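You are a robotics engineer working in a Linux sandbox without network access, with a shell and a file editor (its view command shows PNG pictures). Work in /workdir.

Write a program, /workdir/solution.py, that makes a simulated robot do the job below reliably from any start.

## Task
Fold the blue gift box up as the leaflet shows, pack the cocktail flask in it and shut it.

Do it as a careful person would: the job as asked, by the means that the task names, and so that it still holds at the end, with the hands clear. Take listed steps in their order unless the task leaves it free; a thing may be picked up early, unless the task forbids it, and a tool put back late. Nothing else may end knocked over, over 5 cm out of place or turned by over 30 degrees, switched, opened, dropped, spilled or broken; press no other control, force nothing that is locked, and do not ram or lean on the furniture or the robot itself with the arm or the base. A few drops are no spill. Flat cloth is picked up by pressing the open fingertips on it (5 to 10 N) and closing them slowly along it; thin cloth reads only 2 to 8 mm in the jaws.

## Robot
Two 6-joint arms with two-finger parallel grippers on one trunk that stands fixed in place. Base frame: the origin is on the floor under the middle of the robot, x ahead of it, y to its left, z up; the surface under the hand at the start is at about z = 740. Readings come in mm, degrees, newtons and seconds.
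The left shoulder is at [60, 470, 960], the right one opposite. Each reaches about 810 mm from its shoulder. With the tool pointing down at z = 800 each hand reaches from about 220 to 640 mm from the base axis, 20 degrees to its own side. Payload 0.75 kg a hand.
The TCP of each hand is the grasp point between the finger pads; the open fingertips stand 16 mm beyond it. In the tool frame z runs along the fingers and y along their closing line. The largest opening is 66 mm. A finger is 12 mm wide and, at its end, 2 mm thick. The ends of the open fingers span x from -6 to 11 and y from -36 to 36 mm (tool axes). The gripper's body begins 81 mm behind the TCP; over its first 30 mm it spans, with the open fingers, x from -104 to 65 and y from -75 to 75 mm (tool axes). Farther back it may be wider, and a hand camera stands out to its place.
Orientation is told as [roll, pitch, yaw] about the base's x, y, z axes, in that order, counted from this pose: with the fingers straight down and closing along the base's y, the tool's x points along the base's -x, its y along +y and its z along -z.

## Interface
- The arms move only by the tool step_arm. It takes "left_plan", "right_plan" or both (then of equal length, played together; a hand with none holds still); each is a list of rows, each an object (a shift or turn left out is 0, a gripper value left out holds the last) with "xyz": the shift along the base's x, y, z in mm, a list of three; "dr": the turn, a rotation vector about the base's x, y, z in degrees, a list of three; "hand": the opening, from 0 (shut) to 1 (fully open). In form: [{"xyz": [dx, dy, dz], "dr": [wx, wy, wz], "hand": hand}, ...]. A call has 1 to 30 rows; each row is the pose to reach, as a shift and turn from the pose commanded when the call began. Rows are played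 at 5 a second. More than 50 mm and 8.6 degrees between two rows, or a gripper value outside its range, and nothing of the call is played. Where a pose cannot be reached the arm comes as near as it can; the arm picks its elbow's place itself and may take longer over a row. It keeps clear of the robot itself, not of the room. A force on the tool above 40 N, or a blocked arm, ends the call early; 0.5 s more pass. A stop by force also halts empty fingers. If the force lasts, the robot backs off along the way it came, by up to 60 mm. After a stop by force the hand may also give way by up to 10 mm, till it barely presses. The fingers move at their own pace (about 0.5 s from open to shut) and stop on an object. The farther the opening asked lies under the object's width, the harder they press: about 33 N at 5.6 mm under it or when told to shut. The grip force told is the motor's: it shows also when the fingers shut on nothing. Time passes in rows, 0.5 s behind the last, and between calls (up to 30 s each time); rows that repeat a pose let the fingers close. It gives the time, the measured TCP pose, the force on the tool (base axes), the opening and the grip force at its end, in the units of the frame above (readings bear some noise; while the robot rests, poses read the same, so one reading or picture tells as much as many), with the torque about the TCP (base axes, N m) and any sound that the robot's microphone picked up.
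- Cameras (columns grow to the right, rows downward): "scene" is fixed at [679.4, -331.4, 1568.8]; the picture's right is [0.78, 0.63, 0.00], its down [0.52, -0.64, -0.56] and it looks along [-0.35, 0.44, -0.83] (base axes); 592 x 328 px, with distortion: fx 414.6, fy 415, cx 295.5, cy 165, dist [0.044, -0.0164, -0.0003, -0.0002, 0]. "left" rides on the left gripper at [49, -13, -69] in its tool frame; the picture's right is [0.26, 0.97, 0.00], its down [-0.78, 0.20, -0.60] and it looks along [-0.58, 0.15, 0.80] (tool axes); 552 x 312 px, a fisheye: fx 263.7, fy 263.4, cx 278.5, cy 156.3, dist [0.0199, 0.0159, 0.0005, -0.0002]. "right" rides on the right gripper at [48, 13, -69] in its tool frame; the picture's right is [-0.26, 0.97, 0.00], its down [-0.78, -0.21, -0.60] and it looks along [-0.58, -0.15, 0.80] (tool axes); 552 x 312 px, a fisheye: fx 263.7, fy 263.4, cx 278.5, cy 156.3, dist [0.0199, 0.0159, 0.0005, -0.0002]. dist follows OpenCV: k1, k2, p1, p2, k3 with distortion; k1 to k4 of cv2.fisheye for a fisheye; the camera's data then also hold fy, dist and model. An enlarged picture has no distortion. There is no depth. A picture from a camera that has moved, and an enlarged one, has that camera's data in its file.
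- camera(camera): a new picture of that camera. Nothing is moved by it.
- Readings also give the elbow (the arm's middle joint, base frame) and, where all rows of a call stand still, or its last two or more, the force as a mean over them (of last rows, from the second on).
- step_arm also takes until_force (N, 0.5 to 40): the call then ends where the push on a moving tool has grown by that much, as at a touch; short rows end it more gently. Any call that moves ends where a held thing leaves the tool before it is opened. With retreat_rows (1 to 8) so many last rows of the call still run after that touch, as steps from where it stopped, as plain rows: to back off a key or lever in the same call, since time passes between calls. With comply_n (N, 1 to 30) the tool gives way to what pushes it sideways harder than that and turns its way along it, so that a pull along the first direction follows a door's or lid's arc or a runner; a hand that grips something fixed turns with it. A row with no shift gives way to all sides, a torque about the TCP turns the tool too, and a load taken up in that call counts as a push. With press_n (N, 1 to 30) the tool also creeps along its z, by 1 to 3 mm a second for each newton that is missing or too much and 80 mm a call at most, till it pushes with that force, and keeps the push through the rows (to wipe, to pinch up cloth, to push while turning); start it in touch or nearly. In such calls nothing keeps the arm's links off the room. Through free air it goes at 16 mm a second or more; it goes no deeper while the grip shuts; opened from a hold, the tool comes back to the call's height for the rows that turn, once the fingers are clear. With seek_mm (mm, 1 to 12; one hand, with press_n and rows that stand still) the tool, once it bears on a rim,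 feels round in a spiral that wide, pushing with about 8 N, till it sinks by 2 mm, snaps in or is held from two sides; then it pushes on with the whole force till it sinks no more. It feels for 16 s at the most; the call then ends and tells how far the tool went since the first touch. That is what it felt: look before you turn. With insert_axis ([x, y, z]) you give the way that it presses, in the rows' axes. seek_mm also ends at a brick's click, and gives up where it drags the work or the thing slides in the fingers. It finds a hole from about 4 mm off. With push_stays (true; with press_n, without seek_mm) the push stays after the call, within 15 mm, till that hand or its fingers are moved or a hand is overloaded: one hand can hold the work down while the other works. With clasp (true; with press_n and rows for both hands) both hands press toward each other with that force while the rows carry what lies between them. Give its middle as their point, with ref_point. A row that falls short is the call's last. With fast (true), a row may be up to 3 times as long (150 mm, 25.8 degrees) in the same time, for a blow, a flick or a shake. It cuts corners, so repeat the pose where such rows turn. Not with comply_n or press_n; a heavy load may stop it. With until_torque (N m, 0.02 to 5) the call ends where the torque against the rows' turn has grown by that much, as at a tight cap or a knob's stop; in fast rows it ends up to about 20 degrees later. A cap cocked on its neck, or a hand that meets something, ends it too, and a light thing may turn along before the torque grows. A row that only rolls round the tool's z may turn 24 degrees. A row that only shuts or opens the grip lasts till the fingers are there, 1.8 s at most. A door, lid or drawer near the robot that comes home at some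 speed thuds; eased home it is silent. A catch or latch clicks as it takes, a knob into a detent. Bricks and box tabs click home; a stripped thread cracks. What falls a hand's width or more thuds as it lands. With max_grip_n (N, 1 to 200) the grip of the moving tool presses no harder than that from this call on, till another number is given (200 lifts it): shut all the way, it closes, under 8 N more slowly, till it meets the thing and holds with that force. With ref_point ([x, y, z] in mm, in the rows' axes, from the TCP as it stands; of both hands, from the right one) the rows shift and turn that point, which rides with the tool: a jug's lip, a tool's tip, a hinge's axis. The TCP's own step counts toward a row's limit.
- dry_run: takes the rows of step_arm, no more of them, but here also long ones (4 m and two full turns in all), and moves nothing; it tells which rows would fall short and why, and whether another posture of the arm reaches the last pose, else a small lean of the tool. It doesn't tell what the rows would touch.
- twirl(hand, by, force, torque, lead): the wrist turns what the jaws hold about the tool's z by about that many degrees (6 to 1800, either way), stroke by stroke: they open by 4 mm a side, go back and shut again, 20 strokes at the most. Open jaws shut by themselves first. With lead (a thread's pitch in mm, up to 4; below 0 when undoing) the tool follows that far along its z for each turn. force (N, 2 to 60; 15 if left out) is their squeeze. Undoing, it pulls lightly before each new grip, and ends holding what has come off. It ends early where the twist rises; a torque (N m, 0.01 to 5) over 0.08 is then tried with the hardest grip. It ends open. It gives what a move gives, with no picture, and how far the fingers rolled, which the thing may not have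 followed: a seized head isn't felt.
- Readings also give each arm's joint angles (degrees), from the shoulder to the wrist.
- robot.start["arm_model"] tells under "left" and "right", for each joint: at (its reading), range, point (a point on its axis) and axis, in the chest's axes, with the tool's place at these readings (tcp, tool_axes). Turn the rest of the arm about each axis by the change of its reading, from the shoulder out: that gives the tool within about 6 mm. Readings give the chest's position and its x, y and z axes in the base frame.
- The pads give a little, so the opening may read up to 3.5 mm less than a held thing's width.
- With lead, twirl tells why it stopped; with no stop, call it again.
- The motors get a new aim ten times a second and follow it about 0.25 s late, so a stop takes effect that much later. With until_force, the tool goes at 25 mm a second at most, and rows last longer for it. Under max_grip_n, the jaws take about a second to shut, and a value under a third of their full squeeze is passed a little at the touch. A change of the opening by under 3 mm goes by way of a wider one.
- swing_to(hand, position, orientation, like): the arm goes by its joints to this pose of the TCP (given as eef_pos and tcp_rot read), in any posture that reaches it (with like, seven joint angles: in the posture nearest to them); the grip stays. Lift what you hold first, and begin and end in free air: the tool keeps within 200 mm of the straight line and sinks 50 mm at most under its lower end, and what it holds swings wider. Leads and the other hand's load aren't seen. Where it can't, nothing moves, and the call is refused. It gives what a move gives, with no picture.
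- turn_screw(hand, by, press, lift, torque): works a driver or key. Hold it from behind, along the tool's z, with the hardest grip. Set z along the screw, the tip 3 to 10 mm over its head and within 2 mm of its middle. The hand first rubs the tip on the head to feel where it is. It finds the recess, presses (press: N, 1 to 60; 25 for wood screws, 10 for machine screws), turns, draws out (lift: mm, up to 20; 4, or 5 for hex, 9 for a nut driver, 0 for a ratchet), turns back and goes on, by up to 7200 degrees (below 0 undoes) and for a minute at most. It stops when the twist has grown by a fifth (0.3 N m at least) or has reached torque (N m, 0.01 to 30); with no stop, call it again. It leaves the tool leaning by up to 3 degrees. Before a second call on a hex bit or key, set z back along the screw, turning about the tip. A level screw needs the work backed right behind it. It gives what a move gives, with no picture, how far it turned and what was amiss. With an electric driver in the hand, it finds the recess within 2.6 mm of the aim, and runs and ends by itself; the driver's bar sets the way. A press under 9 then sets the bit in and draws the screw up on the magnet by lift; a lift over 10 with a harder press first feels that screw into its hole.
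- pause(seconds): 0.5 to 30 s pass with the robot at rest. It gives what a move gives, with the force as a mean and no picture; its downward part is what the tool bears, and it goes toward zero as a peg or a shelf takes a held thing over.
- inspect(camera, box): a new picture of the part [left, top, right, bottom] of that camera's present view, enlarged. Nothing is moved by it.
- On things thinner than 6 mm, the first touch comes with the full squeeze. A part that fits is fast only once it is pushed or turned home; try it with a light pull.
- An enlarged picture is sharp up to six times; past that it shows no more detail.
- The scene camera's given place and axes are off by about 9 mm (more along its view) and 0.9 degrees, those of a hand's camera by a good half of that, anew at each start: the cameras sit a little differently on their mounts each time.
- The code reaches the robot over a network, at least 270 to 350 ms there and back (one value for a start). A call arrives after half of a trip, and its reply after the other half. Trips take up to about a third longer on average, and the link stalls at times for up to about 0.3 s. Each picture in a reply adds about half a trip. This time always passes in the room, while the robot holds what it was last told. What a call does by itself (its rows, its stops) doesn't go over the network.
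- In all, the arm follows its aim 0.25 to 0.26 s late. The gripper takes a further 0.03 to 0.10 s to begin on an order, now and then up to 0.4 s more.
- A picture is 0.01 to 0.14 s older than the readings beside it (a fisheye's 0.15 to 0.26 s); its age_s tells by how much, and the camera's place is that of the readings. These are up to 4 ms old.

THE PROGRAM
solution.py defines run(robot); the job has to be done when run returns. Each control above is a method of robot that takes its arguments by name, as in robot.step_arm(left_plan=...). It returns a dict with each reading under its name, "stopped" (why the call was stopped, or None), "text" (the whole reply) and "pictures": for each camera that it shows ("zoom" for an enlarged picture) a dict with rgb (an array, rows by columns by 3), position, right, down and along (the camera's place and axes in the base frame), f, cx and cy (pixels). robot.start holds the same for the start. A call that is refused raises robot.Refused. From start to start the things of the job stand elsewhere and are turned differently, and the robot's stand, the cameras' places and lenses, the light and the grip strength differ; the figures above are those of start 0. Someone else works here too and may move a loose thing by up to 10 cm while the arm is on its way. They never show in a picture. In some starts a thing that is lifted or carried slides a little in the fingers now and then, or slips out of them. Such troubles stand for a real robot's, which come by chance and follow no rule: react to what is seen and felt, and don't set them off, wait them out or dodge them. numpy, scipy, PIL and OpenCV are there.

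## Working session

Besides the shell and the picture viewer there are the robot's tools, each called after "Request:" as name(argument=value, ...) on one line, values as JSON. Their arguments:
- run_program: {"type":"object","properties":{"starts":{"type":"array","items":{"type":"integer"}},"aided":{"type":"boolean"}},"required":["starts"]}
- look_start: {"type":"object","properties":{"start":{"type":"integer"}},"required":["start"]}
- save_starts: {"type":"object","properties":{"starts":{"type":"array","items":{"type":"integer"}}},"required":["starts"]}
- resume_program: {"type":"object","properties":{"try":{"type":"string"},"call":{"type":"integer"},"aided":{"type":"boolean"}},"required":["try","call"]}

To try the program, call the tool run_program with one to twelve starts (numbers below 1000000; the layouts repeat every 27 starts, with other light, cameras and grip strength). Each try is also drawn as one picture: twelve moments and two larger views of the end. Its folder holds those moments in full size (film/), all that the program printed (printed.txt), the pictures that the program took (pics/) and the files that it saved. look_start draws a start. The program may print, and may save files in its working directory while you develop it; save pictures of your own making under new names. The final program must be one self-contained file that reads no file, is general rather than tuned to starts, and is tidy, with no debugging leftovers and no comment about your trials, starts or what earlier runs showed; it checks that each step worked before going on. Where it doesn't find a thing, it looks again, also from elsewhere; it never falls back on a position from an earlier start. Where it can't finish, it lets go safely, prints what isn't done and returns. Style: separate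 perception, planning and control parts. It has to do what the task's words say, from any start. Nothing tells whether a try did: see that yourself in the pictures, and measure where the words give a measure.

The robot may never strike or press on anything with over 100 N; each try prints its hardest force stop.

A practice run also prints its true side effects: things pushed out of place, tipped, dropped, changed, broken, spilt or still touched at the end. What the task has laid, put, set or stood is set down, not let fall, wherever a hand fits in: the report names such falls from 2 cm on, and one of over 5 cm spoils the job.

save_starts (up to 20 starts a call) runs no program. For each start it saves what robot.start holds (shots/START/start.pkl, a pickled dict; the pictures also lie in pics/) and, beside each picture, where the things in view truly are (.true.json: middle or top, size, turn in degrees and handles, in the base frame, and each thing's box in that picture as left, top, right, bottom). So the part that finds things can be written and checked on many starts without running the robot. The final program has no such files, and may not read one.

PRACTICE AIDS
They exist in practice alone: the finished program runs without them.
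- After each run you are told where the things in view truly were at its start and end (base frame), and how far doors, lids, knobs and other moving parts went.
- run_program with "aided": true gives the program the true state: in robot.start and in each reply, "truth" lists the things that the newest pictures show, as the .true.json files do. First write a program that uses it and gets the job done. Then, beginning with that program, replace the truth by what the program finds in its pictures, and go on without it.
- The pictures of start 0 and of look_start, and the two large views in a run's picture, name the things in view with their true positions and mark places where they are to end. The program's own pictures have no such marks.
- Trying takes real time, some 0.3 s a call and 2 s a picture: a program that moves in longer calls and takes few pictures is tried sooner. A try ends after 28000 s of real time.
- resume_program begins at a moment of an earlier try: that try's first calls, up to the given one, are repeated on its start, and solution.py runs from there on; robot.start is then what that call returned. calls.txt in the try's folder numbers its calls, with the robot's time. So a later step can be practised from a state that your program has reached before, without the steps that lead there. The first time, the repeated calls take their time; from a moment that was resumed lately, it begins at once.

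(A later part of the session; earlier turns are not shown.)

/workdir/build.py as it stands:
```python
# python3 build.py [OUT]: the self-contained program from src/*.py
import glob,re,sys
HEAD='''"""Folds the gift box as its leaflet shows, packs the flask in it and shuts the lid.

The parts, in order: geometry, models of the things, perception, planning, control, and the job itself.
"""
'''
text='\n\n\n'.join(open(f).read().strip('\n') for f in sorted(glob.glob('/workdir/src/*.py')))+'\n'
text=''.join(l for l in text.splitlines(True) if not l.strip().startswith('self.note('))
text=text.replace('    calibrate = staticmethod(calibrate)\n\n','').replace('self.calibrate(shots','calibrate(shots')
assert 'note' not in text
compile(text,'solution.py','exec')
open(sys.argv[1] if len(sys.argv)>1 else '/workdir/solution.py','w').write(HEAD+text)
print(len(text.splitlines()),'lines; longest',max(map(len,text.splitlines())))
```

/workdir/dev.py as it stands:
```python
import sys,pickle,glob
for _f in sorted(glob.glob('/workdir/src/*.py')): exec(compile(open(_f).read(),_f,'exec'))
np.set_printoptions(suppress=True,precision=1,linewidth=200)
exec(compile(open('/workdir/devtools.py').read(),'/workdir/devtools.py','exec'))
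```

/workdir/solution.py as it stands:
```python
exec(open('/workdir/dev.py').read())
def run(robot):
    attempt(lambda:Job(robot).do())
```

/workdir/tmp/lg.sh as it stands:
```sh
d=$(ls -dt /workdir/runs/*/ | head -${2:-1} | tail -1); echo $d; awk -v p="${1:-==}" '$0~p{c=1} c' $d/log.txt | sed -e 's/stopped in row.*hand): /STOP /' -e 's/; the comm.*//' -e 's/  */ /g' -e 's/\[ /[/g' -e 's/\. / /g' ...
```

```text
truly, parts that move: blue gift box right inner wall turns from 90 (shut) to 0 (open) degrees: 0 at the start, 0 to 111.5 on the way, 93.7 at the end; blue gift box right wall top turns from 90 (shut) to 0 (open) degrees: -0 at the start, -0 to 98.3 on the way, 85.5 at the end; blue gift box right outer wall turns from 90 (shut) to 0 (open) degrees: -0 at the start, -0 to 95 on the way, 89.4 at the end; blue gift box right back ear turns from 90 (shut) to 0 (open) degrees: 0 at the start, -8.6 to 135.5 on the way, 89.4 at the end; blue gift box right front ear turns from 90 (shut) to 0 (open) degrees: -0 at the start, -11.4 to 149.6 on the way, 89.4 at the end; blue gift box right lid wing turns from 90 (shut) to 0 (open) degrees: 0 at the start, 0 to 172 on the way, 99.1 at the end; blue gift box left lid wing turns from 90 (shut) to 0 (open) degrees: 0 at the start, -0.7 to 172 on the way, 98.7 at the end; blue gift box tuck flap turns from 90 (shut) to 0 (open) degrees: -0 at the start, -6 to 111.2 on the way, 88.1 at the end
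shut_lid DONE 2378 s real

start 26: the program ran to its end; ended at 1004 s after 522 calls; force stops 0; side effects: none; picture: runs/081_start26/film.png
truly, at the start (base frame, mm): blue gift box middle [336.0, 86.0, 741.0], turned -73.0 degrees; cocktail flask middle [500.0, -146.0, 752.0], turned -11.0 degrees; blue gift box inside top [340.0, 87.0, 743.0], turned -73.0 degrees; blue gift box right inner wall middle [386.0, -78.0, 741.0], turned to 0.0 degrees (shut 90.0, open 0.0); blue gift box right wall top middle [378.0, -51.0, 741.0], turned to -0.0 degrees (shut 90.0, open 0.0); blue gift box right outer wall middle [370.0, -23.0, 741.0], turned to -0.0 degrees (shut 90.0, open 0.0); blue gift box right front ear middle [295.0, -39.0, 741.0], turned to -0.0 degrees (shut 90.0, open 0.0); blue gift box right back ear middle [440.0, 5.0, 741.0], turned to 0.0 degrees (shut 90.0, open 0.0); blue gift box right lid wing middle [511.0, 39.0, 741.0], turned to 0.0 degrees (shut 90.0, open 0.0); blue gift box front wall middle [263.0, 63.0, 741.0], turned to 0.0 degrees (shut 90.0, open 0.0); blue gift box left front ear middle [233.0, 166.0, 741.0], turned to -0.0 degrees (shut 90.0, open 0.0); blue gift box back wall middle [410.0, 108.0, 741.0], turned to -0.0 degrees (shut 90.0, open 0.0); blue gift box left outer wall middle [303.0, 195.0, 741.0], turned to -0.0 degrees (shut 90.0, open 0.0); blue gift box left wall top middle [295.0, 222.0, 741.0], turned to -0.0 degrees (shut 90.0, open 0.0); blue gift box left inner wall middle [287.0, 249.0, 741.0], turned to 0.0 degrees (shut 90.0, open 0.0); blue gift box left back ear middle [378.0, 210.0, 741.0], turned to 0.0 degrees (shut 90.0, open 0.0)
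truly, at the end (base frame, mm): blue gift box middle [422.0, 59.0, 741.0], turned -92.0 degrees; blue gift box left wall top middle [425.0, 144.0, 793.0], turned to 82.7 degrees (shut 90.0, open 0.0); blue gift box right wall top middle [418.0, -26.0, 793.0], turned to 88.9 degrees (shut 90.0, open 0.0); blue gift box left front ear middle [393.0, 146.0, 768.0], turned to 89.4 degrees (shut 90.0, open 0.0); blue gift box right front ear middle [386.0, -25.0, 768.0], turned to 89.4 degrees (shut 90.0, open 0.0); blue gift box right outer wall middle [418.0, -29.0, 767.0], turned to 89.4 degrees (shut 90.0, open 0.0); blue gift box left outer wall middle [426.0, 148.0, 767.0], turned to 89.5 degrees (shut 90.0, open 0.0); blue gift box left inner wall middle [425.0, 140.0, 769.0], turned to 96.4 degrees (shut 90.0, open 0.0); blue gift box right inner wall middle [418.0, -22.0, 768.0], turned to 90.3 degrees (shut 90.0, open 0.0); blue gift box right lid wing middle [419.0, -14.0, 772.0], turned to 101.0 degrees (shut 90.0, open 0.0); blue gift box lid middle [422.0, 59.0, 790.0], turned to 91.1 degrees (shut 90.0, open 0.0); blue gift box front wall middle [368.0, 61.0, 767.0], turned to 83.7 degrees (shut 90.0, open 0.0); blue gift box tuck flap middle [373.0, 61.0, 766.0], turned to 88.2 degrees (shut 90.0, open 0.0); blue gift box back wall middle [473.0, 57.0, 767.0], turned to 91.5 degrees (shut 90.0, open 0.0); leaflet middle [754.0, 219.0, 873.0], turned -87.0 degrees
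truly, parts that move: blue gift box right inner wall turns from 90 (shut) to 0 (open) degrees: 0 at the start, 0 to 110.6 on the way, 90.3 at the end; blue gift box right wall top turns from 90 (shut) to 0 (open) degrees: -0 at the start, -0 to 92.8 on the way, 88.9 at the end; blue gift box right outer wall turns from 90 (shut) to 0 (open) degrees: -0 at the start, -0.3 to 94.6 on the way, 89.4 at the end; blue gift box right front ear turns from 90 (shut) to 0 (open) degrees: -0 at the start, -7.4 to 146.9 on the way, 89.4 at the end; blue gift box right back ear turns from 90 (shut) to 0 (open) degrees: 0 at the start, -6.7 to 135.7 on the way, 89.4 at the end; blue gift box right lid wing turns from 90 (shut) to 0 (open) degrees: 0 at the start, 0 to 172 on the way, 101 at the end; blue gift box front wall turns from 90 (shut) to 0 (open) degrees: 0 at the start, 0 to 140 on the way, 83.7 at the end; blue gift box left front ear turns from 90 (shut) to 0 (open) degrees: -0 at the start, -29.9 to 149.3 on the way, 89.4 at the end
shut_lid DONE 2310 s real
```

```bash
cd /workdir && python3 tmp/s1.py 081
```

```text
1 ct:g0n1 rwb:s3p1f1 rwf:s1p1f1 psl:a3 rfl:t1 psr:a3 rfr:t1 lr:r4E2 ll:r2 pf:g1 fw:w2 sl:q0 | DONE
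6 ct:g1 rwb:s1p1f1 rwf:s1p1f1 psl:a3 rfl:t1 psr:a3 rfr:t1 lr:r2E2 ll:r4 pf:g1 fw:w2 sl:q0 | DONE
8 ct:g1 rwb:s1p1f1 rwf:s1p1f1 psl:a3 rfl:t1 psr:a3 rfr:t1 lr:r2E3 ll:r2 pf:g1 fw:w2E2 sl:q0 | DONE
11 ct:g2 rwb:s7p2f1 rwf:s1p1f1 psl:a3 rfl:t1 psr:a3 rfr:t1 lr:r2 ll:r2 pf:g0 <the flask is not in the box> pf:g1 fw:w2 sl:q0 | DONE
12 ct:g1 rwb:s1p1f1 rwf:s1p1f1 psl:a3 rfl:t1 psr:a3 rfr:t1 lr:r2E4 ll:r2 pf:g1 fw:w2 sl:q0?.19 <the tuck flap did not go behind the front wa> sl:q0 | DONE
15 ct:g1 rwb:s0p1f1 rwf:s1p1f1 psl:a3 rfl:t1 psr:a3 rfr:t1 lr:r2 ll:r2E3 pf:g1 fw:w2E2 sl:q0E2 | DONE
17 ct:g1 rwb:s1p1f1 rwf:s2p1f1!2 psl:a3 rfl:t1 psr:a3 rfr:t1 lr:r4E3 ll:r4E2 pf:g1 fw:w2 sl:q0 | DONE
20 ct:g2 rwb:s1p1f1 rwf:s1p1f1 psl:a3 rfl:t1 psr:a3 rfr:t1 lr:r2E3 ll:r2 pf:g1 fw:w2E2 sl:q0 | DONE
21 ct:g1 rwb:s1p1f1 rwf:s2p1f1 psl:a3 rfl:t1 psr:a3 rfr:t1 lr:r2 ll:r2 pf:g1 fw:w2 sl:q0 | DONE
23 ct:g1 rwb:s1p1f1 rwf:s1p1f1 psl:a3 rfl:t1 psr:a3 rfr:t1 lr:r2 ll:r2 pf:g1 fw:w2 sl:q0 | DONE
24 ct:g1 rwb:s1p1f1 rwf:s1p1f1 psl:a3 rfl:t1 psr:a3 rfr:t1 lr:r4 ll:r2 pf:g1 fw:w2 sl:q0 | DONE
26 ct:g1 rwb:s0p1f1 rwf:s1p1f1 psl:a3 rfl:t1 psr:a3 rfr:t1 lr:r4 ll:r2 pf:g1 fw:w2 sl:q0 | DONE
```

```bash
cd /workdir; python3 build.py; f(){ sed -e 's/stopped in row.*hand): /STOP /' -e 's/; the comm.*//' -e 's/  */ /g' -e 's/\[ /[/g' -e 's/\. / /g' -e 's/\.\]/]/g' | cut -c1-150; }; sed -n '/== shut_lid/,$p' runs/081_start12/log.txt | sed -n '/behind/,$p' | f; sed -n '/== clear_table/,/== raise_wall_back/p' runs/081_start11/log.txt | f | grep -v -E 'start|near' | head -30;  sed -n '/== pack_flask/,/== fold_w/p' runs/081_start11/log.txt | f | head -70
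```

```text
2544 lines; longest 145
504 behind r [69 -72 27] e[1.3 -4.1 -3.2] 0.7 F[11 6 -8] g0.0/17.1 x=424 h=0 
504 (-40, 20) room 5 
508 LOOK slr [0 0.3 0 ] fw+1 bw-0 l+0 0.2s 
509 start l [18 -32 220] e[-0.1 -1.4 -0.8] 0.3 F[10 -13 2] g46.0/0.1 
510 near l [28 -38 181] e[2.7 1.6 0.4] 0.4 F[0 -2 4] g46.0/0.0 
511 bent l [-21 -42 96] e[0.7 -1.5 1 ] 0.6 F[0 -2 7] g43.6/2.2 bw=92 l=46 tf=108 
514 LOOK slr [-0.2 0.6 0.1] fw+1 bw-1 l+1 tf-1 0.8s y=51 
515 poised l [-2 -40 105] e[9.7 2.1 9.1] 2.0 F[4 -4 3] g46.6/9.8 l=26 tf=75 x=416 y=54 h=-3 
516 entered l [4 -41 107] e[0 0 0] 0.0 F[1 -1 0] g46.2/0.1 l=22 tf=65 x=411 STOP the held thing left the tool
517 entered l [9 -41 81] e[20.1 1.7 18.8] 3.6 F[2 1 16] g48.2/9.5 l=29 tf=78 
520 LOOK slr [0 0.2 0.1] fw+1 bw-0 l+1 tf-48 0.6s 
521 poised l [22 -42 90] e[0 0 0] 0.0 F[-7 7 4] g45.6/0.1 l=18 x=378 y=60 STOP the held thing left the tool
522 poised l [21 -42 89] e[6.5 2.4 -5.4] 0.7 F[7 -7 -3] g45.5/0.1 
523 entered l [17 -45 70] e[14.1 -1.2 8 ] 2.4 F[2 -1 14] g46.8/5.5 l=27 tf=106 x=384 
526 agreeing 0.19 
529 LOOK slr [-0.4 0.1 0.5] fw+1 bw-1 l+2 tf-1 2.1s 
530 poised l [17 -44 77] e[0 0 0] 0.0 F[-5 5 5] g46.5/1.6 l=23 tf=92 x=372 y=64 h=-6 STOP the held thing left the tool
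531 poised l [13 -43 86] e[6.3 3.8 -7.4] 0.9 F[8 -8 -5] g45.9/0.2 tf=71 x=365 y=68 
532 entered l [17 -46 70] e[17.2 1 8.6] 2.3 F[5 -2 14] g47.1/5.7 l=26 tf=100 
535 LOOK slr [0.2 0.2 0 ] fw+1 bw-1 l+1 tf-20 0.8s 
536 poised l [19 -45 75] e[0 0 0] 0.0 F[-7 7 4] g45.8/1.0 l=22 tf=93 x=348 y=75 h=-12 STOP the held thing left the tool
537 poised l [13 -44 90] e[7.3 3.5 -5.7] 0.7 F[7 -7 -4] g45.6/0.1 tf=66 x=346 y=77 h=-14 
537 TROUBLE the tuck flap did not go behind the front wall 
547 LOOK slr [-0.6 1.5 -0.1] fw+2 bw-1 l+1 tf-0 2.0s 
== shut_lid call 547 t=1018
547 (0, 52, 120) room 3 
551 LOOK slr [-0.4 0.7 -0.1] fw+1 bw-0 l+1 0.3s 
552 start r [76 -119 62] e[-2.4 -1.9 -4.7] 0.7 F[2 3 -3] g0.0/16.9 
553 near r [77 -70 30] e[1.1 -0.8 0.4] 0.3 F[-3 -7 5] g0.0/16.7 
554 behind r [70 -70 29] e[3.2 -1.5 -1.2] 0.5 F[5 6 -7] g0.0/16.5 x=343 y=79 
554 (-40, 14) room 5 
558 LOOK slr [-0.1 0.6 0.3] fw+1 bw-1 l+1 0.2s h=-16 
559 start l [-6 -33 201] e[2.2 0.4 -0.6] 0.3 F[8 -8 -0] g45.5/0.1 
560 near l [1 -40 160] e[1.4 -0.7 -1 ] 0.2 F[1 -1 3] g45.5/0.0 
561 bent l [-21 -39 95] e[-0.4 0.6 0.5] 0.3 F[-0 -2 7] g46.0/0.7 l=46 tf=106 
564 LOOK slr [-0 0.7 0.1] fw+1 bw-1 l+1 tf-1 0.6s 
565 poised l [-21 -39 95] e[-1.4 0.1 -0 ] 0.2 F[-7 4 5] g46.1/1.3 
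566 entered l [-27 -41 64] e[-0.1 -1.6 3 ] 0.6 F[-0 -1 7] g46.7/3.0 l=73 tf=104 
569 LOOK slr [-0.1 0.7 0.2] fw+1 bw-1 l+0 tf-3 0.8s 
570 loose l [-31 -41 63] e[-2.4 1.9 -4.6] 1.0 F[-5 4 4] g45.8/0.9 l=81 tf=95 y=82 
571 shut l [-31 -39 58] e[-1.3 3.7 -2.3] 0.9 F[-10 5 14] g44.4/0.0 l=91 tf=88 x=341 
572 held l [-31 -39 58] e[-1.5 3.7 -2.2] 1.1 F[-1 0 9] g44.7/0.0 
573 off l [-19 -24 128] e[-0.7 0.8 -2.4] 0.4 F[1 -1 -5] g45.5/0.1 
580 LOOK slr [0.2 1.2 0 ] fw+1 bw-0 l-1 1.6s 
END DONE
== clear_table call 46 t=102
46 places [array([312., 80., 4]), array([445., 47., -15]), array([380., 65., 2]), array([405., 70., 0]), array([420., 65., -12]), array([428., 48., 2]
49 flask seen 1.00 
49 FLASK [595.8 54.9 148.4] err [-0.6 0.4 -1.5] 
53 flask seen 1.00 
53 FLASK [597.3 53.3 148.6] err [0.9 -1.2 -1.3] 
53 flask at [597.3 53.3 148.6] 
56 down l [253 -208 8] e[2.1 0.7 -0.2] 0.2 F[-3 16 4] g66.0 
57 gripped l [253 -209 8] e[2.7 -0.5 -0.1] 0.4 F[-1 3 4] g51.3 
58 up l [254 -207 77] e[3.5 1.6 -11.3] 1.1 F[-0 -1 -8] g51.3 
60 down l [105 -170 10] e[1 -1.7 4.4] 0.7 F[4 15 10] g51.3 
61 free l [105 -170 10] e[1 -2.1 4.4] 0.8 F[1 2 0] g66.0 
62 up l [109 -168 75] e[5 -0.2 -3 ] 0.6 F[-1 -1 -5] g66.0 
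66 flask seen 0.93 
66 FLASK [460.2 -19.5 -177.6] err [-0.1 0.9 -1.6] 
70 flask seen 0.92 
70 FLASK [462.3 -20 -176.3] err [2 0.4 -0.2] 
70 flask at [462.3 -20 -176.3] 
73 down r [108 -169 9] e[2.2 0.1 1.3] 0.3 F[-12 -2 3] g66.0 
74 gripped r [111 -170 9] e[5.3 -0.8 1 ] 0.8 F[4 1 3] g51.3 
75 up r [107 -171 81] e[1.1 -1.3 -6.9] 0.4 F[3 1 -8] g51.3 
77 down r [113 -296 10] e[-0.8 4.4 4.3] 0.6 F[-12 1 1] g51.3 
78 free r [116 -297 11] e[1.9 3.6 4.8] 0.9 F[-1 -0 2] g66.0 
79 up r [111 -300 81] e[-2.4 1.4 3.4] 0.6 F[1 -0 -5] g66.0 
83 flask seen 0.87 
83 FLASK [554.1 -120.2 -122.5] err [-1 -0.6 1.5] 
== raise_wall_back call 83 t=184
== pack_flask call 497 t=907
500 LOOK slr [0.1 1 -0 ] fw+2 bw-0 l+1 0.4s 
503 flask seen 1.00 
503 FLASK [555.6 -117.8 -123.2] err [0.4 1.7 0.9] 
507 flask seen 0.75 
507 FLASK [575.9 -87.4 56 ] err [20.7 32.1 -179.9] 
507 flask at [575.9 -87.4 56 ] 
512 LOOK slr [-0.1 0.9 -0 ] fw+2 bw-0 l+0 0.5s 
516 packed [63.2 66.3 23 ] 0.00 
520 LOOK slr [-0.1 0.9 0 ] fw+2 bw-0 l+0 0.4s 
523 flask seen 0.99 
523 FLASK [555.5 -117.4 -124.1] err [0.3 2.2 0 ] 
527 flask seen 0.73 
527 FLASK [576 -88.2 57.8] err [20.8 31.3 -178.1] 
527 flask at [576 -88.2 57.8] 
532 LOOK slr [0.1 0.9 -0 ] fw+1 bw+0 l+0 0.4s 
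536 packed [62.3 73.5 23 ] 0.00 
540 LOOK slr [-0.1 0.8 0 ] fw+1 bw-0 l+1 0.3s 
543 flask seen 1.00 
543 FLASK [555.3 -117.7 -123.8] err [0.2 1.8 0.3] 
547 flask seen 0.76 
547 FLASK [575.9 -87.7 55.6] err [20.8 31.8 179.7] 
547 flask at [575.9 -87.7 55.6] 
552 LOOK slr [-0.1 0.8 -0 ] fw+2 bw-0 l+1 0.5s 
556 packed [63 71.5 23 ] 0.00 
560 LOOK slr [-0.1 0.8 0 ] fw+1 bw-0 l+1 0.4s 
563 flask seen 0.99 
563 FLASK [555.4 -117.8 -124.4] err [0.2 1.8 -0.3] 
567 flask seen 0.74 
567 FLASK [575.6 -87.5 56.2] err [20.5 32 -179.7] 
567 flask at [575.6 -87.5 56.2] 
572 LOOK slr [-0.2 0.6 -0 ] fw+2 bw-0 l+1 0.4s 
576 packed [62.9 73.2 23 ] 0.00 
577 TROUBLE the flask is not in the box 
580 LOOK slr [-0.1 0.9 -0 ] fw+2 bw-0 l+1 1.0s 
== pack_flask call 580 t=992
583 LOOK slr [-0 1 0] fw+2 bw-0 l+0 0.4s 
586 flask seen 1.00 
586 FLASK [555.6 -117.5 -123.7] err [0.5 2 0.3] 
590 flask seen 0.76 
590 FLASK [575.7 -87.5 57.1] err [20.6 32 -178.8] 
590 flask at [575.7 -87.5 57.1] 
595 LOOK slr [-0.2 0.9 -0 ] fw+2 bw-0 l+1 0.3s 
599 packed [63 74.1 23 ] 0.00 
603 LOOK slr [-0 1 0] fw+2 bw-0 l+0 0.4s 
606 flask seen 1.00 
606 FLASK [555.6 -117.7 -123.2] err [0.4 1.9 0.9] 
610 flask seen 0.76 
610 FLASK [575.7 -88 55.1] err [20.5 31.5 179.2] 
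610 flask at [575.7 -88 55.1] 
615 LOOK slr [-0.1 0.9 0.1] fw+2 bw-0 l+0 0.5s 
619 packed [59.8 124.9 23 ] 0.00 
623 LOOK slr [-0.1 0.8 0 ] fw+1 bw+0 l+0 0.4s 
626 flask seen 1.00 
626 FLASK [555.5 -117.6 -124 ] err [0.4 1.9 0.1] 
630 flask seen 0.75 
630 FLASK [575.9 -87.4 55.5] err [20.7 32.1 179.5] 
630 flask at [575.9 -87.4 55.5] 
635 LOOK slr [-0.2 0.9 -0 ] fw+2 bw+0 l+0 0.4s 
639 packed [62.3 77 23 ] 0.00 
643 LOOK slr [-0.1 0.9 0 ] fw+2 bw-0 l+0 0.4s 
646 flask seen 1.00 
646 FLASK [555.5 -117.6 -123.8] err [0.3 1.9 0.3] 
650 flask seen 0.79 
650 FLASK [556.7 -117.2 -123 ] err [1.6 2.3 1 ] 
650 flask at [556.7 -117.2 -123 ] 
651 start r [123 -167 81] e[0.6 0.1 0 ] 0.3 F[-11 -7 2] g66.0 
652 near r [124 -166 34] e[-0.2 -0.1 -0 ] 0.4 F[-5 -4 3] g66.0 
653 down r [130 -156 10] e[0.9 1.5 1.9] 0.3 F[-10 -6 3] g66.0 
654 gripped r [131 -156 10] e[1.2 1.7 1.9] 0.3 F[-8 -4 3] g51.3 
```

```bash
cd /workdir; ls; wc -l src/*.py; cat src/c_sight.py
```

```text
__pycache__
build.py
dev.py
devtools.py
kin0.py
lib0.py
mock.py
pics
runs
shots
solution.py
src
start0
tmp
vis0.py
   178 src/a_geom.py
   175 src/b_things.py
   429 src/c_sight.py
   169 src/d1_space.py
   372 src/d2_plans.py
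   326 src/d3_tasks.py
   248 src/e_ctrl.py
   667 src/f_job.py
  2564 total
# ----------------------------------------------------------------------------
# Perception: pictures, and the poses of things in them
# ----------------------------------------------------------------------------
CAMERAS = ("scene", *HANDS)
MAP_CELLS = np.stack(np.meshgrid(np.arange(120, 800, 5.0), np.arange(-480, 620, 5.0), 0.0), -1)[:, :, 0]
CREASE_LIMITS = {"ear": (-70, 110), "wing": (0, 130), "tuck": (0, 110), "lid": (-6, 90), "wall": (0, 90)}
LEAFLET_AREA = ((680, -150, -120), (680, 120, -90), (640, 380, -60), (420, 560, -30))


def smooth_step(values, low, high):
    return np.clip((values - low) / (high - low), 0, 1)


class View:
    """A picture, what its pixels show, and the pose of its camera."""

    def __init__(self, picture):
        self.lens = {key: value for key, value in picture.items() if key != "rgb"}
        u, _, v = np.linalg.svd(np.stack([picture["right"], picture["down"], picture["along"]], 1))
        self.position, self.axes = np.asarray(picture["position"], float), u @ v
        red, green, blue = np.moveaxis(cv2.GaussianBlur(picture["rgb"].astype("f4"), (0, 0), 0.8), 2, 0)
        total = red + green + blue + 25
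        cool, tinted = 1.5 * (blue - red) / total, (green - red) / np.maximum(blue - red, 1)
        level = total / np.percentile(total, 92)
        bright = smooth_step(level, 0.30, 0.42)
        wood = np.median(np.r_[cool[(cool < -0.1) & (bright > 0.5)], -0.2])
        card = smooth_step(cool, 0.10, 0.20) * smooth_step(tinted, 0.12, 0.25) * smooth_step(tinted, 0.85, 0.75)
        turquoise = smooth_step((green - red) / total, 0.10, 0.15) * smooth_step(tinted, 0.8, 0.95) * bright
        table = smooth_step(cool, 0.4 * wood, 0.6 * wood) * smooth_step(level, 0.22, 0.3)
        pale = bright * smooth_step(cool, 0.12, 0.07) * (1 - table)
        self.card, self.turquoise, self.table, self.pale = np.array([card, turquoise, table, pale], "f2")
        self.coarse = cv2.resize((card - table).astype("f4"), None, fx=0.5, fy=0.5, interpolation=cv2.INTER_AREA)
        self.free = np.ones(total.shape, np.uint8)
        self.layers = np.dstack([np.log(total), 2.5 * cool, 1 - np.maximum.reduce([table, pale, turquoise]), self.free]).astype("f4")

    @property
    def evidence(self):
        return self.card - self.table

    def hide(self, bodies):
        """Leave out the pixels that these convex bodies cover."""
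        for corners in bodies:
            if np.all((corners - self.position) @ self.axes[:, 2] > 5):
                cv2.fillConvexPoly(self.free, cv2.convexHull(np.clip(self.project(corners), -3000, 3000).astype(np.int32)), 0)
        self.layers[..., 3] = self.free

    def project(self, points, pose=None):
        position, axes = pose or (self.position, self.axes)
        local = (points - position) @ axes
        x, y, z = local[..., 0], local[..., 1], local[..., 2]
        lens, k = self.lens, self.lens.get("dist")
        if lens.get("model") == "fisheye":
            radius = np.hypot(x, y) + 1e-9
            t = np.minimum(np.arctan2(radius, z), 1.5)
            scale = t * (1 + t ** 2 * (k[0] + t ** 2 * (k[1] + t ** 2 * (k[2] + t ** 2 * k[3])))) / radius
        else:
            scale = 1 / np.maximum(z, 1.0)
            if k is not None:
                r = np.minimum((x * x + y * y) * scale ** 2, 1.5)
                scale = scale * (1 + r * (k[0] + r * (k[1] + r * k[4])))
        return np.stack([lens["cx"] + lens["f"] * scale * x, lens["cy"] + lens.get("fy", lens["f"]) * scale * y], -1)

    def inside(self, pixels, margin=0):
        return np.all((pixels >= margin) & (pixels < np.array(self.card.shape[::-1]) - 1 - margin), axis=-1)

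    def sample(self, image, points):
        pixels = self.project(points)
        index = np.clip(pixels + 0.5, 0, np.array(image.shape[::-1]) - 1).astype(int)
        return image[index[..., 1], index[..., 0]].astype("f4") * self.inside(pixels)

    def overlap(self, box):
        """Square millimetres of card, less those of table, that the box's outline covers."""
        mask = np.zeros(self.coarse.shape, np.uint8)
        for name, panel in PANELS.items():
            ring = np.clip(self.project(box.place(name, panel.ring)), -2000, 2000)
            cv2.fillPoly(mask, [np.round(4 * ring - 2).astype(np.int32)], 1, shift=3)
        pixel = 2 * np.linalg.norm(box.frame.origin - self.position) / self.lens["f"]
        return float(cv2.sumElems(mask * self.coarse)[0]) * pixel ** 2


def search_frames(parts, middle, spread, count=8000):
    """The frame, within `spread` of `middle`, in which points show what they should, and its score.

    Each part is (view, image, points): the image tells how well each pixel suits these points."""
    def score(poses):
        if len(poses) > 1000:
            return np.r_[score(poses[:1000]), score(poses[1000:])]
        c, s = cosd(poses[:, 2:]), sind(poses[:, 2:])
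        total = np.zeros(len(poses))
        for view, image, points in parts:
            x, y, z = points.T
            world = np.stack([poses[:, :1] + c * x - s * y, poses[:, 1:2] + s * x + c * y, 0 * c + TABLE_Z + z], -1)
            total += view.sample(image, world.astype("f4")).mean(1)
        return total

    rng = np.random.default_rng(0)
    poses = middle + spread * rng.uniform(-1, 1, (count, 3))
    for keep, size in ((100, 20), (60, 12), (30, 7), (15, 4), (10, 2), (10, 1)):
        best = poses[np.argsort(-score(poses))[:keep]]
        poses = np.vstack([best, np.repeat(best, 900 // keep, 0) + size * vec(1, 1, 0.6) * rng.normal(size=(900 // keep * keep, 3))])
    scores = score(poses)
    order = np.argsort(-scores)[:20]
    mean = poses[order[0]] + np.median(wrap(poses[order] - poses[order[0]]), 0)
    return Frame(mean[0], mean[1], wrap(mean[2])), float(scores[order[0]])


def search_box(views, box, spread):
    points = box.changed(frame=Frame(0, 0, 0)).points() - TABLE_Z * UP
    parts = [(view, view.evidence, points[::5]) for view in views]
    return box.changed(frame=search_frames(parts, box.frame.params(), vec(*spread))[0])


def search_blank(views):
    """The flat blank, anywhere, as most of the views show it; their cameras' poses may be well off."""
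    points = Box(Frame(0, 0, 0)).points()[::5] - TABLE_Z * UP
    found = [search_frames([(view, view.evidence, points)], vec(350, 100, 0), vec(200, 250, 180), 5000) for view in views]
    poses, weights = np.array([frame.params() for frame, _ in found]), np.maximum([score for _, score in found], 0.01) ** 3
    apart = poses - poses[:, None]
    apart[..., 2] = wrap(apart[..., 2])
    votes = weights * np.all(np.abs(apart) < (110, 110, 16), axis=2)
    best = np.argmax(votes.sum(1) + 0.1 * weights)
    return Box(Frame(*(poses[best] + votes[best] @ apart[best] / votes[best].sum())))


def from_above(views, image, z=0.0):
    """A map of the work area, a cell for each of MAP_CELLS: the most that any view's image shows there."""
    return np.max([view.sample(image(view), MAP_CELLS + (TABLE_Z + z) * UP) for view in views], 0).astype("f4")


def table_outline(views, standing):
    """The convex outline of the table top, as far as the views show it; `standing` are points known to be on it."""
    seen = sum(from_above([view], lambda v: v.table + v.card) > 0.5 for view in views) >= min(2, len(views) // 4 + 1)
    _, labels, stats, _ = cv2.connectedComponentsWithStats(cv2.morphologyEx(seen.astype("u1"), cv2.MORPH_OPEN, np.ones((9, 9))))
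    large = 1 + np.flatnonzero(stats[1:, cv2.CC_STAT_AREA] > 0.25 * stats[1:, cv2.CC_STAT_AREA].max(initial=0))
    return cv2.convexHull(np.vstack([MAP_CELLS[np.isin(labels, large)], standing])[:, :2].astype("f4"))


def search_flask(views, near=None, height=0.0):
    """The flask's frame (x towards its cap), by its turquoise top and white label, and how well it shows (0 to 1)."""
    top = FLASK_SIZE[2] + height
    if near is None:
        turquoise = from_above(views, lambda v: v.turquoise, top)
        spot = cv2.blur(turquoise, (15, 15)) - 2 * cv2.blur(turquoise, (45, 45))
        near = MAP_CELLS[np.unravel_index(spot.argmax(), spot.shape)]
    rim = np.vstack([grid(np.arange(-58, 25, 10), (-22.5, 22.5), top), grid((22, 30, 38), (-10, 0, 10), top)])
    label = grid(np.arange(-50, 12, 12), (-12, 0, 12), top)
    beside = np.vstack([grid(np.arange(-58, 25, 10), (-29.5, 29.5), top), grid((-66.5, 48), (-16, 0, 16), top)])
    parts = []
    for view in views:
        parts += [(view, view.turquoise - 0.3 * view.table, rim),
                  (view, 0.4 * (view.pale + 0.4 * view.turquoise - view.table), label),
                  (view, -0.5 * (view.turquoise + 0.6 * view.pale), beside)]
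    frame = search_frames(parts, vec(near[0], near[1], 0), vec(45, 45, 180), 5000)[0]
    return frame, max(view.sample(view.turquoise, frame(rim)).mean() for view in views)


def search_leaflet(views):
    """The frame of the leaflet's stand (y away from its face), and how well it shows (0 to 1)."""
    def on_face(xs, heights):
        return np.array([(x, np.interp(z, (0, LEAFLET_TOP[1]), (-LEAFLET_FOOT, LEAFLET_TOP[0])), z) for x in xs for z in heights])

    half = LEAFLET_WIDTH / 2
    drawings = np.vstack([on_face((88, 130, 175), (20, 58)), on_face((-155, -125, -20, 15), (50,)), on_face((-150, -110), (196,))])
    paper = np.vstack([on_face(np.linspace(5 - half, half - 5, 12), (4, 84)), on_face((8 - half, -68, 66, half - 8), (40, 130, 240))])
    around = np.vstack([grid(np.linspace(-half, half, 12), (-LEAFLET_FOOT - 8, -LEAFLET_FOOT - 30), 0),
                        on_face((-half - 12, half + 12), (0, 15, 30))])
    parts = []
    for view in views:
        parts += [(view, view.evidence, drawings), (view, view.pale - view.table - view.card, paper),
                  (view, view.table - view.pale, around)]
    frame = max((search_frames(parts, vec(*middle), vec(170, 170, 45), 4000) for middle in LEAFLET_AREA),
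                key=lambda found: found[1])[0]
    return frame, max(min(view.sample(view.card, frame(drawings)).mean(), view.sample(view.pale, frame(paper)).mean())
                      for view in views)


def dots(a, b):
    return np.einsum("ni,ni->n", a, b)


def units(vectors):
    return vectors / (np.linalg.norm(vectors, axis=1, keepdims=True) + 1e-9)


class Edges:
    """Points on the box's visible edges and creases, and the edges that a view shows across each, within a radius."""

    STEP = 0.5

    def __init__(self, view, box, radius):
        self.view, self.panel, self.flat = view, RIM_PANELS, RIM_POINTS
        axes, crease = box.placements_of(RIM_PANELS)[0], RIM_PANELS != RIM_PARTNERS
        rays, out = units(self.points(box) - view.position), np.einsum("nij,nj->ni", axes, RIM_NORMALS)
        tangent = np.cross(axes[:, :, 2], out)
        across = units(np.cross(rays, tangent))
        across *= np.sign(dots(across, out))[:, None]
        own, other = axes[:, :, 2], box.placements_of(RIM_PARTNERS)[0][:, :, 2]
        facing, bend = -dots(rays, own), np.degrees(np.arccos(np.clip(dots(own, other), -1, 1)))
        rounded = facing * dots(rays, other) > 0
        lift = np.where(rounded[:, None], 0.35 * across, np.sign(facing)[:, None] * units(own + other))
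        self.flat = RIM_POINTS + CARD / 2 * np.einsum("nij,ni->nj", axes, lift)
        points = self.points(box)
        far, pixels = np.linalg.norm(points - view.position, axis=1), view.project(points)
        scale, along = far / view.lens["f"], view.project(points + tangent) - pixels
        normal = units(along[:, ::-1] * (1, -1))
        normal *= np.sign(dots(view.project(points + across) - pixels, normal))[:, None]
        first, beside = box.first_hit(view.position, np.vstack([points, points + 3.5 * across])).reshape(2, -1)
        outline = np.isinf(beside)
        weight = (np.where(outline, 1.0, 0.6) * np.where(crease & ~rounded, smooth_step(bend, 20, 50), 1)
                  * np.where(crease, 1, smooth_step(np.abs(facing), 0.03, 0.15)) * view.sample(view.free, points)
                  * smooth_step(np.linalg.norm(along, axis=1) * scale, 0.15, 0.6) * np.minimum(1.2 / scale, 1))
        seen = (weight > 0.05) & (first > 1 - 0.5 / far) & view.inside(pixels, 4)
        self.panel, self.flat, self.pixels, self.normal = self.panel[seen], self.flat[seen], pixels[seen], normal[seen]
        self.scale, self.weight, self.outline = scale[seen], weight[seen], outline[seen]
        self.offsets, self.strengths = self.find_edges(along[seen], (crease & ~rounded)[seen], radius)

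    def find_edges(self, along, within, radius, count=5):
        """For each point the clearest edges: millimetres outward, and clearness (0 to 1)."""
        if not len(along):
            return np.zeros((2, 0, count))
        reach = np.clip(radius / np.median(self.scale), 3, 45)
        steps = np.arange(-reach - 4, reach + 4.1, self.STEP)
        at = self.pixels[:, None] + steps[:, None] * self.normal[:, None]
        layers = sum(cv2.remap(self.view.layers, (at + side * along[:, None]).astype("f4"), None, cv2.INTER_LINEAR,
                               borderMode=cv2.BORDER_REPLICATE) for side in (-1.7, 0, 1.7)) / 3
        sharp, broad = (layers[:, 8 + k:layers.shape[1] - 8 + k, :2] - layers[:, 8 - k:-8 - k, :2] for k in (3, 7))
        contrast = np.linalg.norm(sharp, axis=2)
        inner, outer = layers[:, 1:-15], layers[:, 15:-1]
        strength = (smooth_step(contrast - 0.33 * np.linalg.norm(broad, axis=2), 0.02, 0.14)
                    * inner[..., 2] * inner[..., 3] * outer[..., 3] * np.where(within[:, None], outer[..., 2], 1))
        warmer = smooth_step(-broad[..., 1], 0, 0.25)
        strength *= np.where(self.outline[:, None], 0.4 + 0.6 * warmer, 1)
        contrast = np.where(self.outline[:, None], np.hypot(0.3 * sharp[..., 0], sharp[..., 1]), contrast)
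        before, middle, after = contrast[:, :-2], contrast[:, 1:-1], contrast[:, 2:]
        strength = strength[:, 1:-1] * (middle > before) * (middle >= after)
        offsets = steps[9:-9] + self.STEP * np.clip(0.5 * (after - before) / np.maximum(2 * middle - before - after, 1e-6), -1, 1)
        best = np.argsort(0.2 * np.abs(offsets) / reach * (strength > 0) - strength, axis=1)[:, :count]
        return np.take_along_axis(offsets, best, 1) * self.scale[:, None], np.take_along_axis(strength, best, 1)

    def points(self, box):
        axes, origins = box.placements_of(self.panel)
        return np.einsum("nij,nj->ni", axes, self.flat) + origins

    def shifts(self, box, pose=None):
        """By how many millimetres the points move outward for another box, or another pose of the camera."""
        return dots(self.view.project(self.points(box), pose) - self.pixels, self.normal) * self.scale


class Match:
    """The edges of several views together."""

    TRUST = 0.4

    def __init__(self, views, box, radius):
        self.edges = [Edges(view, box, radius) for view in views]
        self.offsets, self.strengths, self.weight, self.outline = (
            np.concatenate([getattr(edges, name) for edges in self.edges]) for name in ("offsets", "strengths", "weight", "outline"))

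    def shifts(self, box, poses):
        return np.concatenate([edges.shifts(box, pose) for edges, pose in zip(self.edges, poses)])

    def fits(self, shifts, width):
        """How well each point, shifted so far, lies on each of its edges."""
        return self.strengths / (1 + ((self.offsets - shifts[..., None]) / width) ** 2) ** 2

    def support(self, width):
        return float(self.weight @ (self.fits(np.zeros(1), width).max(1) - 0.35))

    def agreement(self):
        """The share of the outline that lies on edges."""
        weight = self.weight * self.outline
        return float(weight @ smooth_step(self.fits(np.zeros(1), 5.0).max(1), 0.1, 0.5) / (weight.sum() + 3))

    def search(self, slopes, numbers, doubts, radius):
        """The change of the numbers that lays the points best on edges, by random trials."""
        rng, steps = np.random.default_rng(0), np.arange(-radius, radius + 0.1, 0.5)
        rows, changes = np.arange(len(slopes)), np.zeros((1, len(numbers)))
        size = np.minimum(doubts, 0.5 * radius / (np.abs(slopes).max(0, initial=0) + 1e-6))
        for part in (1.0, 0.7, 0.5, 0.35, 0.25, 0.15):
            table = self.fits(steps[:, None], 2.5 + 0.25 * part * radius).max(2).T * self.weight[:, None]
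            trials = rng.normal(size=(600, len(numbers))) * (rng.random((600, len(numbers))) < 0.6)
            changes = np.vstack([changes, changes[rng.integers(len(changes), size=600)] + part * size * trials])
            index = np.clip(2 * (changes @ slopes.T + radius) + 0.5, 0, len(steps) - 1).astype(int)
            scores = self.TRUST * table[rows, index].sum(1) - 0.5 * (((numbers + changes) / doubts) ** 2).sum(1)
            changes = changes[np.argsort(-scores)[:int(4 + 30 * part)]]
        return changes[0]

    def refine(self, slopes, numbers, doubts, change, widths):
        """The nearest best change of the numbers, by least squares."""
        rows = np.arange(len(slopes))
        for width in widths:
            fits = self.fits(slopes @ change, width)
            best = fits.argmax(1)
            weights = self.weight * fits[rows, best] * 4 * self.TRUST / width ** 2
            normal = slopes.T @ (weights[:, None] * slopes) + np.diag(doubts ** -2.0)
            change = np.linalg.solve(normal, slopes.T @ (weights * self.offsets[rows, best]) - numbers / doubts ** 2)
        return change


def fit_edges(views, model, doubts, radii, search=0):
    """Fit the numbers of model(numbers) -> (box, camera poses) to the edges; they are about 0, give or take `doubts`."""
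    numbers, steps = np.zeros(len(doubts)), np.diag(np.minimum(doubts, 1.0) * 0.05)
    for turn_number, radius in enumerate(radii):
        box, poses = model(numbers)
        for view, pose in zip(views, poses):
            view.position, view.axes = pose
        match = Match(views, box, radius)
        slopes = np.stack([match.shifts(*model(numbers + step)) / step.sum() for step in steps], 1)
        if turn_number < search:
            numbers = numbers + match.refine(slopes, numbers, doubts, match.search(slopes, numbers, doubts, radius), (3.5, 3, 3))
        else:
            numbers = numbers + match.refine(slopes, numbers, doubts, 0 * numbers, 1.2 + radius * vec(0.9, 0.6, 0.45, 0.35, 0.3, 0.3))
    return numbers, match


class Mounts:
    """What the readings leave out: how the arms are built and how the cameras sit."""

    HAND_DOUBTS = np.r_[Build.DOUBTS, 5, 5, 5, 0.4, 0.4, 0.4]
    DOUBTS = np.r_[HAND_DOUBTS, HAND_DOUBTS, 10, 10, 15, 1, 1, 1]

    def __init__(self, numbers=0 * DOUBTS):
        self.numbers = numbers
        parts = dict(zip(HANDS, numbers[:-6].reshape(2, -1)))
        self.builds = {hand: Build(hand, part[:-6]) for hand, part in parts.items()}
        self.cameras = {name: (part[-6:-3], turn(part[-3:])) for name, part in {**parts, "scene": numbers}.items()}

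    def pose(self, shot, q=None):
        """The true pose of the camera that took a shot; or its pose at other joint readings."""
        shift, tilt = self.cameras[shot.camera]
        if shot.camera == "scene":
            return shot.position + shift, tilt @ shot.axes
        tip, axes = self.builds[shot.camera].pose(shot.q if q is None else q)
        return tip + axes @ (shot.position + shift), axes @ tilt @ shot.axes

    def view(self, shot):
        shot.view.position, shot.view.axes = self.pose(shot)
        return shot.view


class Shot:
    """A picture with its camera's given pose: in the base frame for the scene camera, else in the hand's."""

    def __init__(self, camera, picture, arm=None):
        self.camera, self.view = camera, View(picture)
        self.position, self.axes = self.view.position, self.view.axes
        if arm:
            tip, axes = arm.read_pose
            self.q, self.position, self.axes = arm.q.copy(), (self.position - tip) @ axes, axes.T @ self.axes


def calibrate(shots, box, doubts=(30, 30, 6)):
    """Find the mounts, and the flat blank's place, from shots of it from many sides; and how well they agree."""
    def model(numbers):
        mounts = Mounts(numbers[3:])
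        return box.changed(frame=Frame(*(box.frame.params() + numbers[:3]))), [mounts.pose(shot) for shot in shots]

    radii = 50, 45, 40, 35, 30, 22, 16, 12, 8, 6, 4, 3, 2
    numbers = fit_edges([shot.view for shot in shots], model, np.r_[doubts, Mounts.DOUBTS], radii)[0]
    found = model(numbers)[0]
    return Mounts(numbers[3:]), found, np.percentile([Match([shot.view], found, 5).agreement() for shot in shots], 20)


def scan_crease(views, box, name, expected, doubt):
    """The angle, of all that a crease can have, that the views support best."""
    def score(angle):
        state = box.changed({name: angle})
        return (Match(views, state, 8).support(4.5) + sum(view.overlap(state) for view in views) / 300
                - min(((angle - expected) / doubt) ** 2 / 2, 4))

    low, high = next(limits for word, limits in CREASE_LIMITS.items() if word in name)
    return max([box.angles[name], *np.arange(low, high + 1, 6 if name in ("lid", "back wall") else 10)], key=score)


def locate_box(views, guess, spread, loose):
    """The box as the views show it, and how well. It is known to `spread` (mm, mm, degrees), its creases to `loose`."""
    poses, doubts = [(view.position, view.axes) for view in views], np.r_[spread, list(loose.values())]

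    def fitted(box, radii, search):
        def model(numbers):
            return box.changed({name: box.angles[name] + turned for name, turned in zip(loose, numbers[3:])},
                               Frame(*(box.frame.params() + numbers[:3]))), poses

        numbers, match = fit_edges(views, model, doubts, radii, search)
        return model(numbers)[0], match.agreement()

    box = search_box(views, guess, 2 * vec(*spread)) if spread[0] > 12 else guess
    unknown = [name for name, doubt in loose.items() if doubt > 8]
    if unknown:
        box = fitted(box, (22, 12), 2)[0]
        for name in unknown:
            box = box.changed({name: scan_crease(views, box, name, guess.angles[name], loose[name])})
        box = guess.changed({name: box.angles[name] for name in unknown}, box.frame)
    return fitted(box, (20, 13, 8, 4, 3), 3)


class Eyes:
    """Takes the pictures."""

    def __init__(self, rig):
        self.rig, self.mounts = rig, Mounts()
        self.first = {camera: Shot(camera, rig.reply["pictures"][camera], rig.arms.get(camera)) for camera in CAMERAS}

    def shot(self, camera):
        return Shot(camera, self.rig.call("camera", camera=camera)["pictures"][camera], self.rig.arms.get(camera))

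    def zoom(self, points, margin=40.0):
        """An enlarged shot of the scene round these points."""
        view = self.mounts.view(self.first["scene"])
        pixels, size = view.project(points), vec(*view.card.shape[::-1])
        rim = margin * view.lens["f"] / np.linalg.norm(points.mean(0) - view.position)
        low, high = np.clip(pixels.min(0) - rim, 0, size - 40), np.clip(pixels.max(0) + rim, 40, size)
        reply = self.rig.call("inspect", camera="scene", box=[int(v) for v in (*low, *high)])
        return Shot("scene", reply["pictures"]["zoom"])

    def sees(self, hand, points):
        """Whether a good part of the points lies in the view of the hand's camera."""
        shot = self.first[hand]
        pixels = shot.view.project(points, self.mounts.pose(shot, self.rig.arms[hand].q))
        return shot.view.inside(pixels).mean() > 0.15

    def views(self, points, margin=40.0):
        """New views of these points from all cameras that have them in sight."""
        shots = [self.zoom(points, margin)] + [self.shot(hand) for hand in HANDS if self.sees(hand, points)]
        for shot, (hand, arm) in product(shots, self.rig.arms.items()):
            self.mounts.view(shot).hide(arm.shape.hulls(fingers_only=shot.camera == hand))
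        return [shot.view for shot in shots]
```

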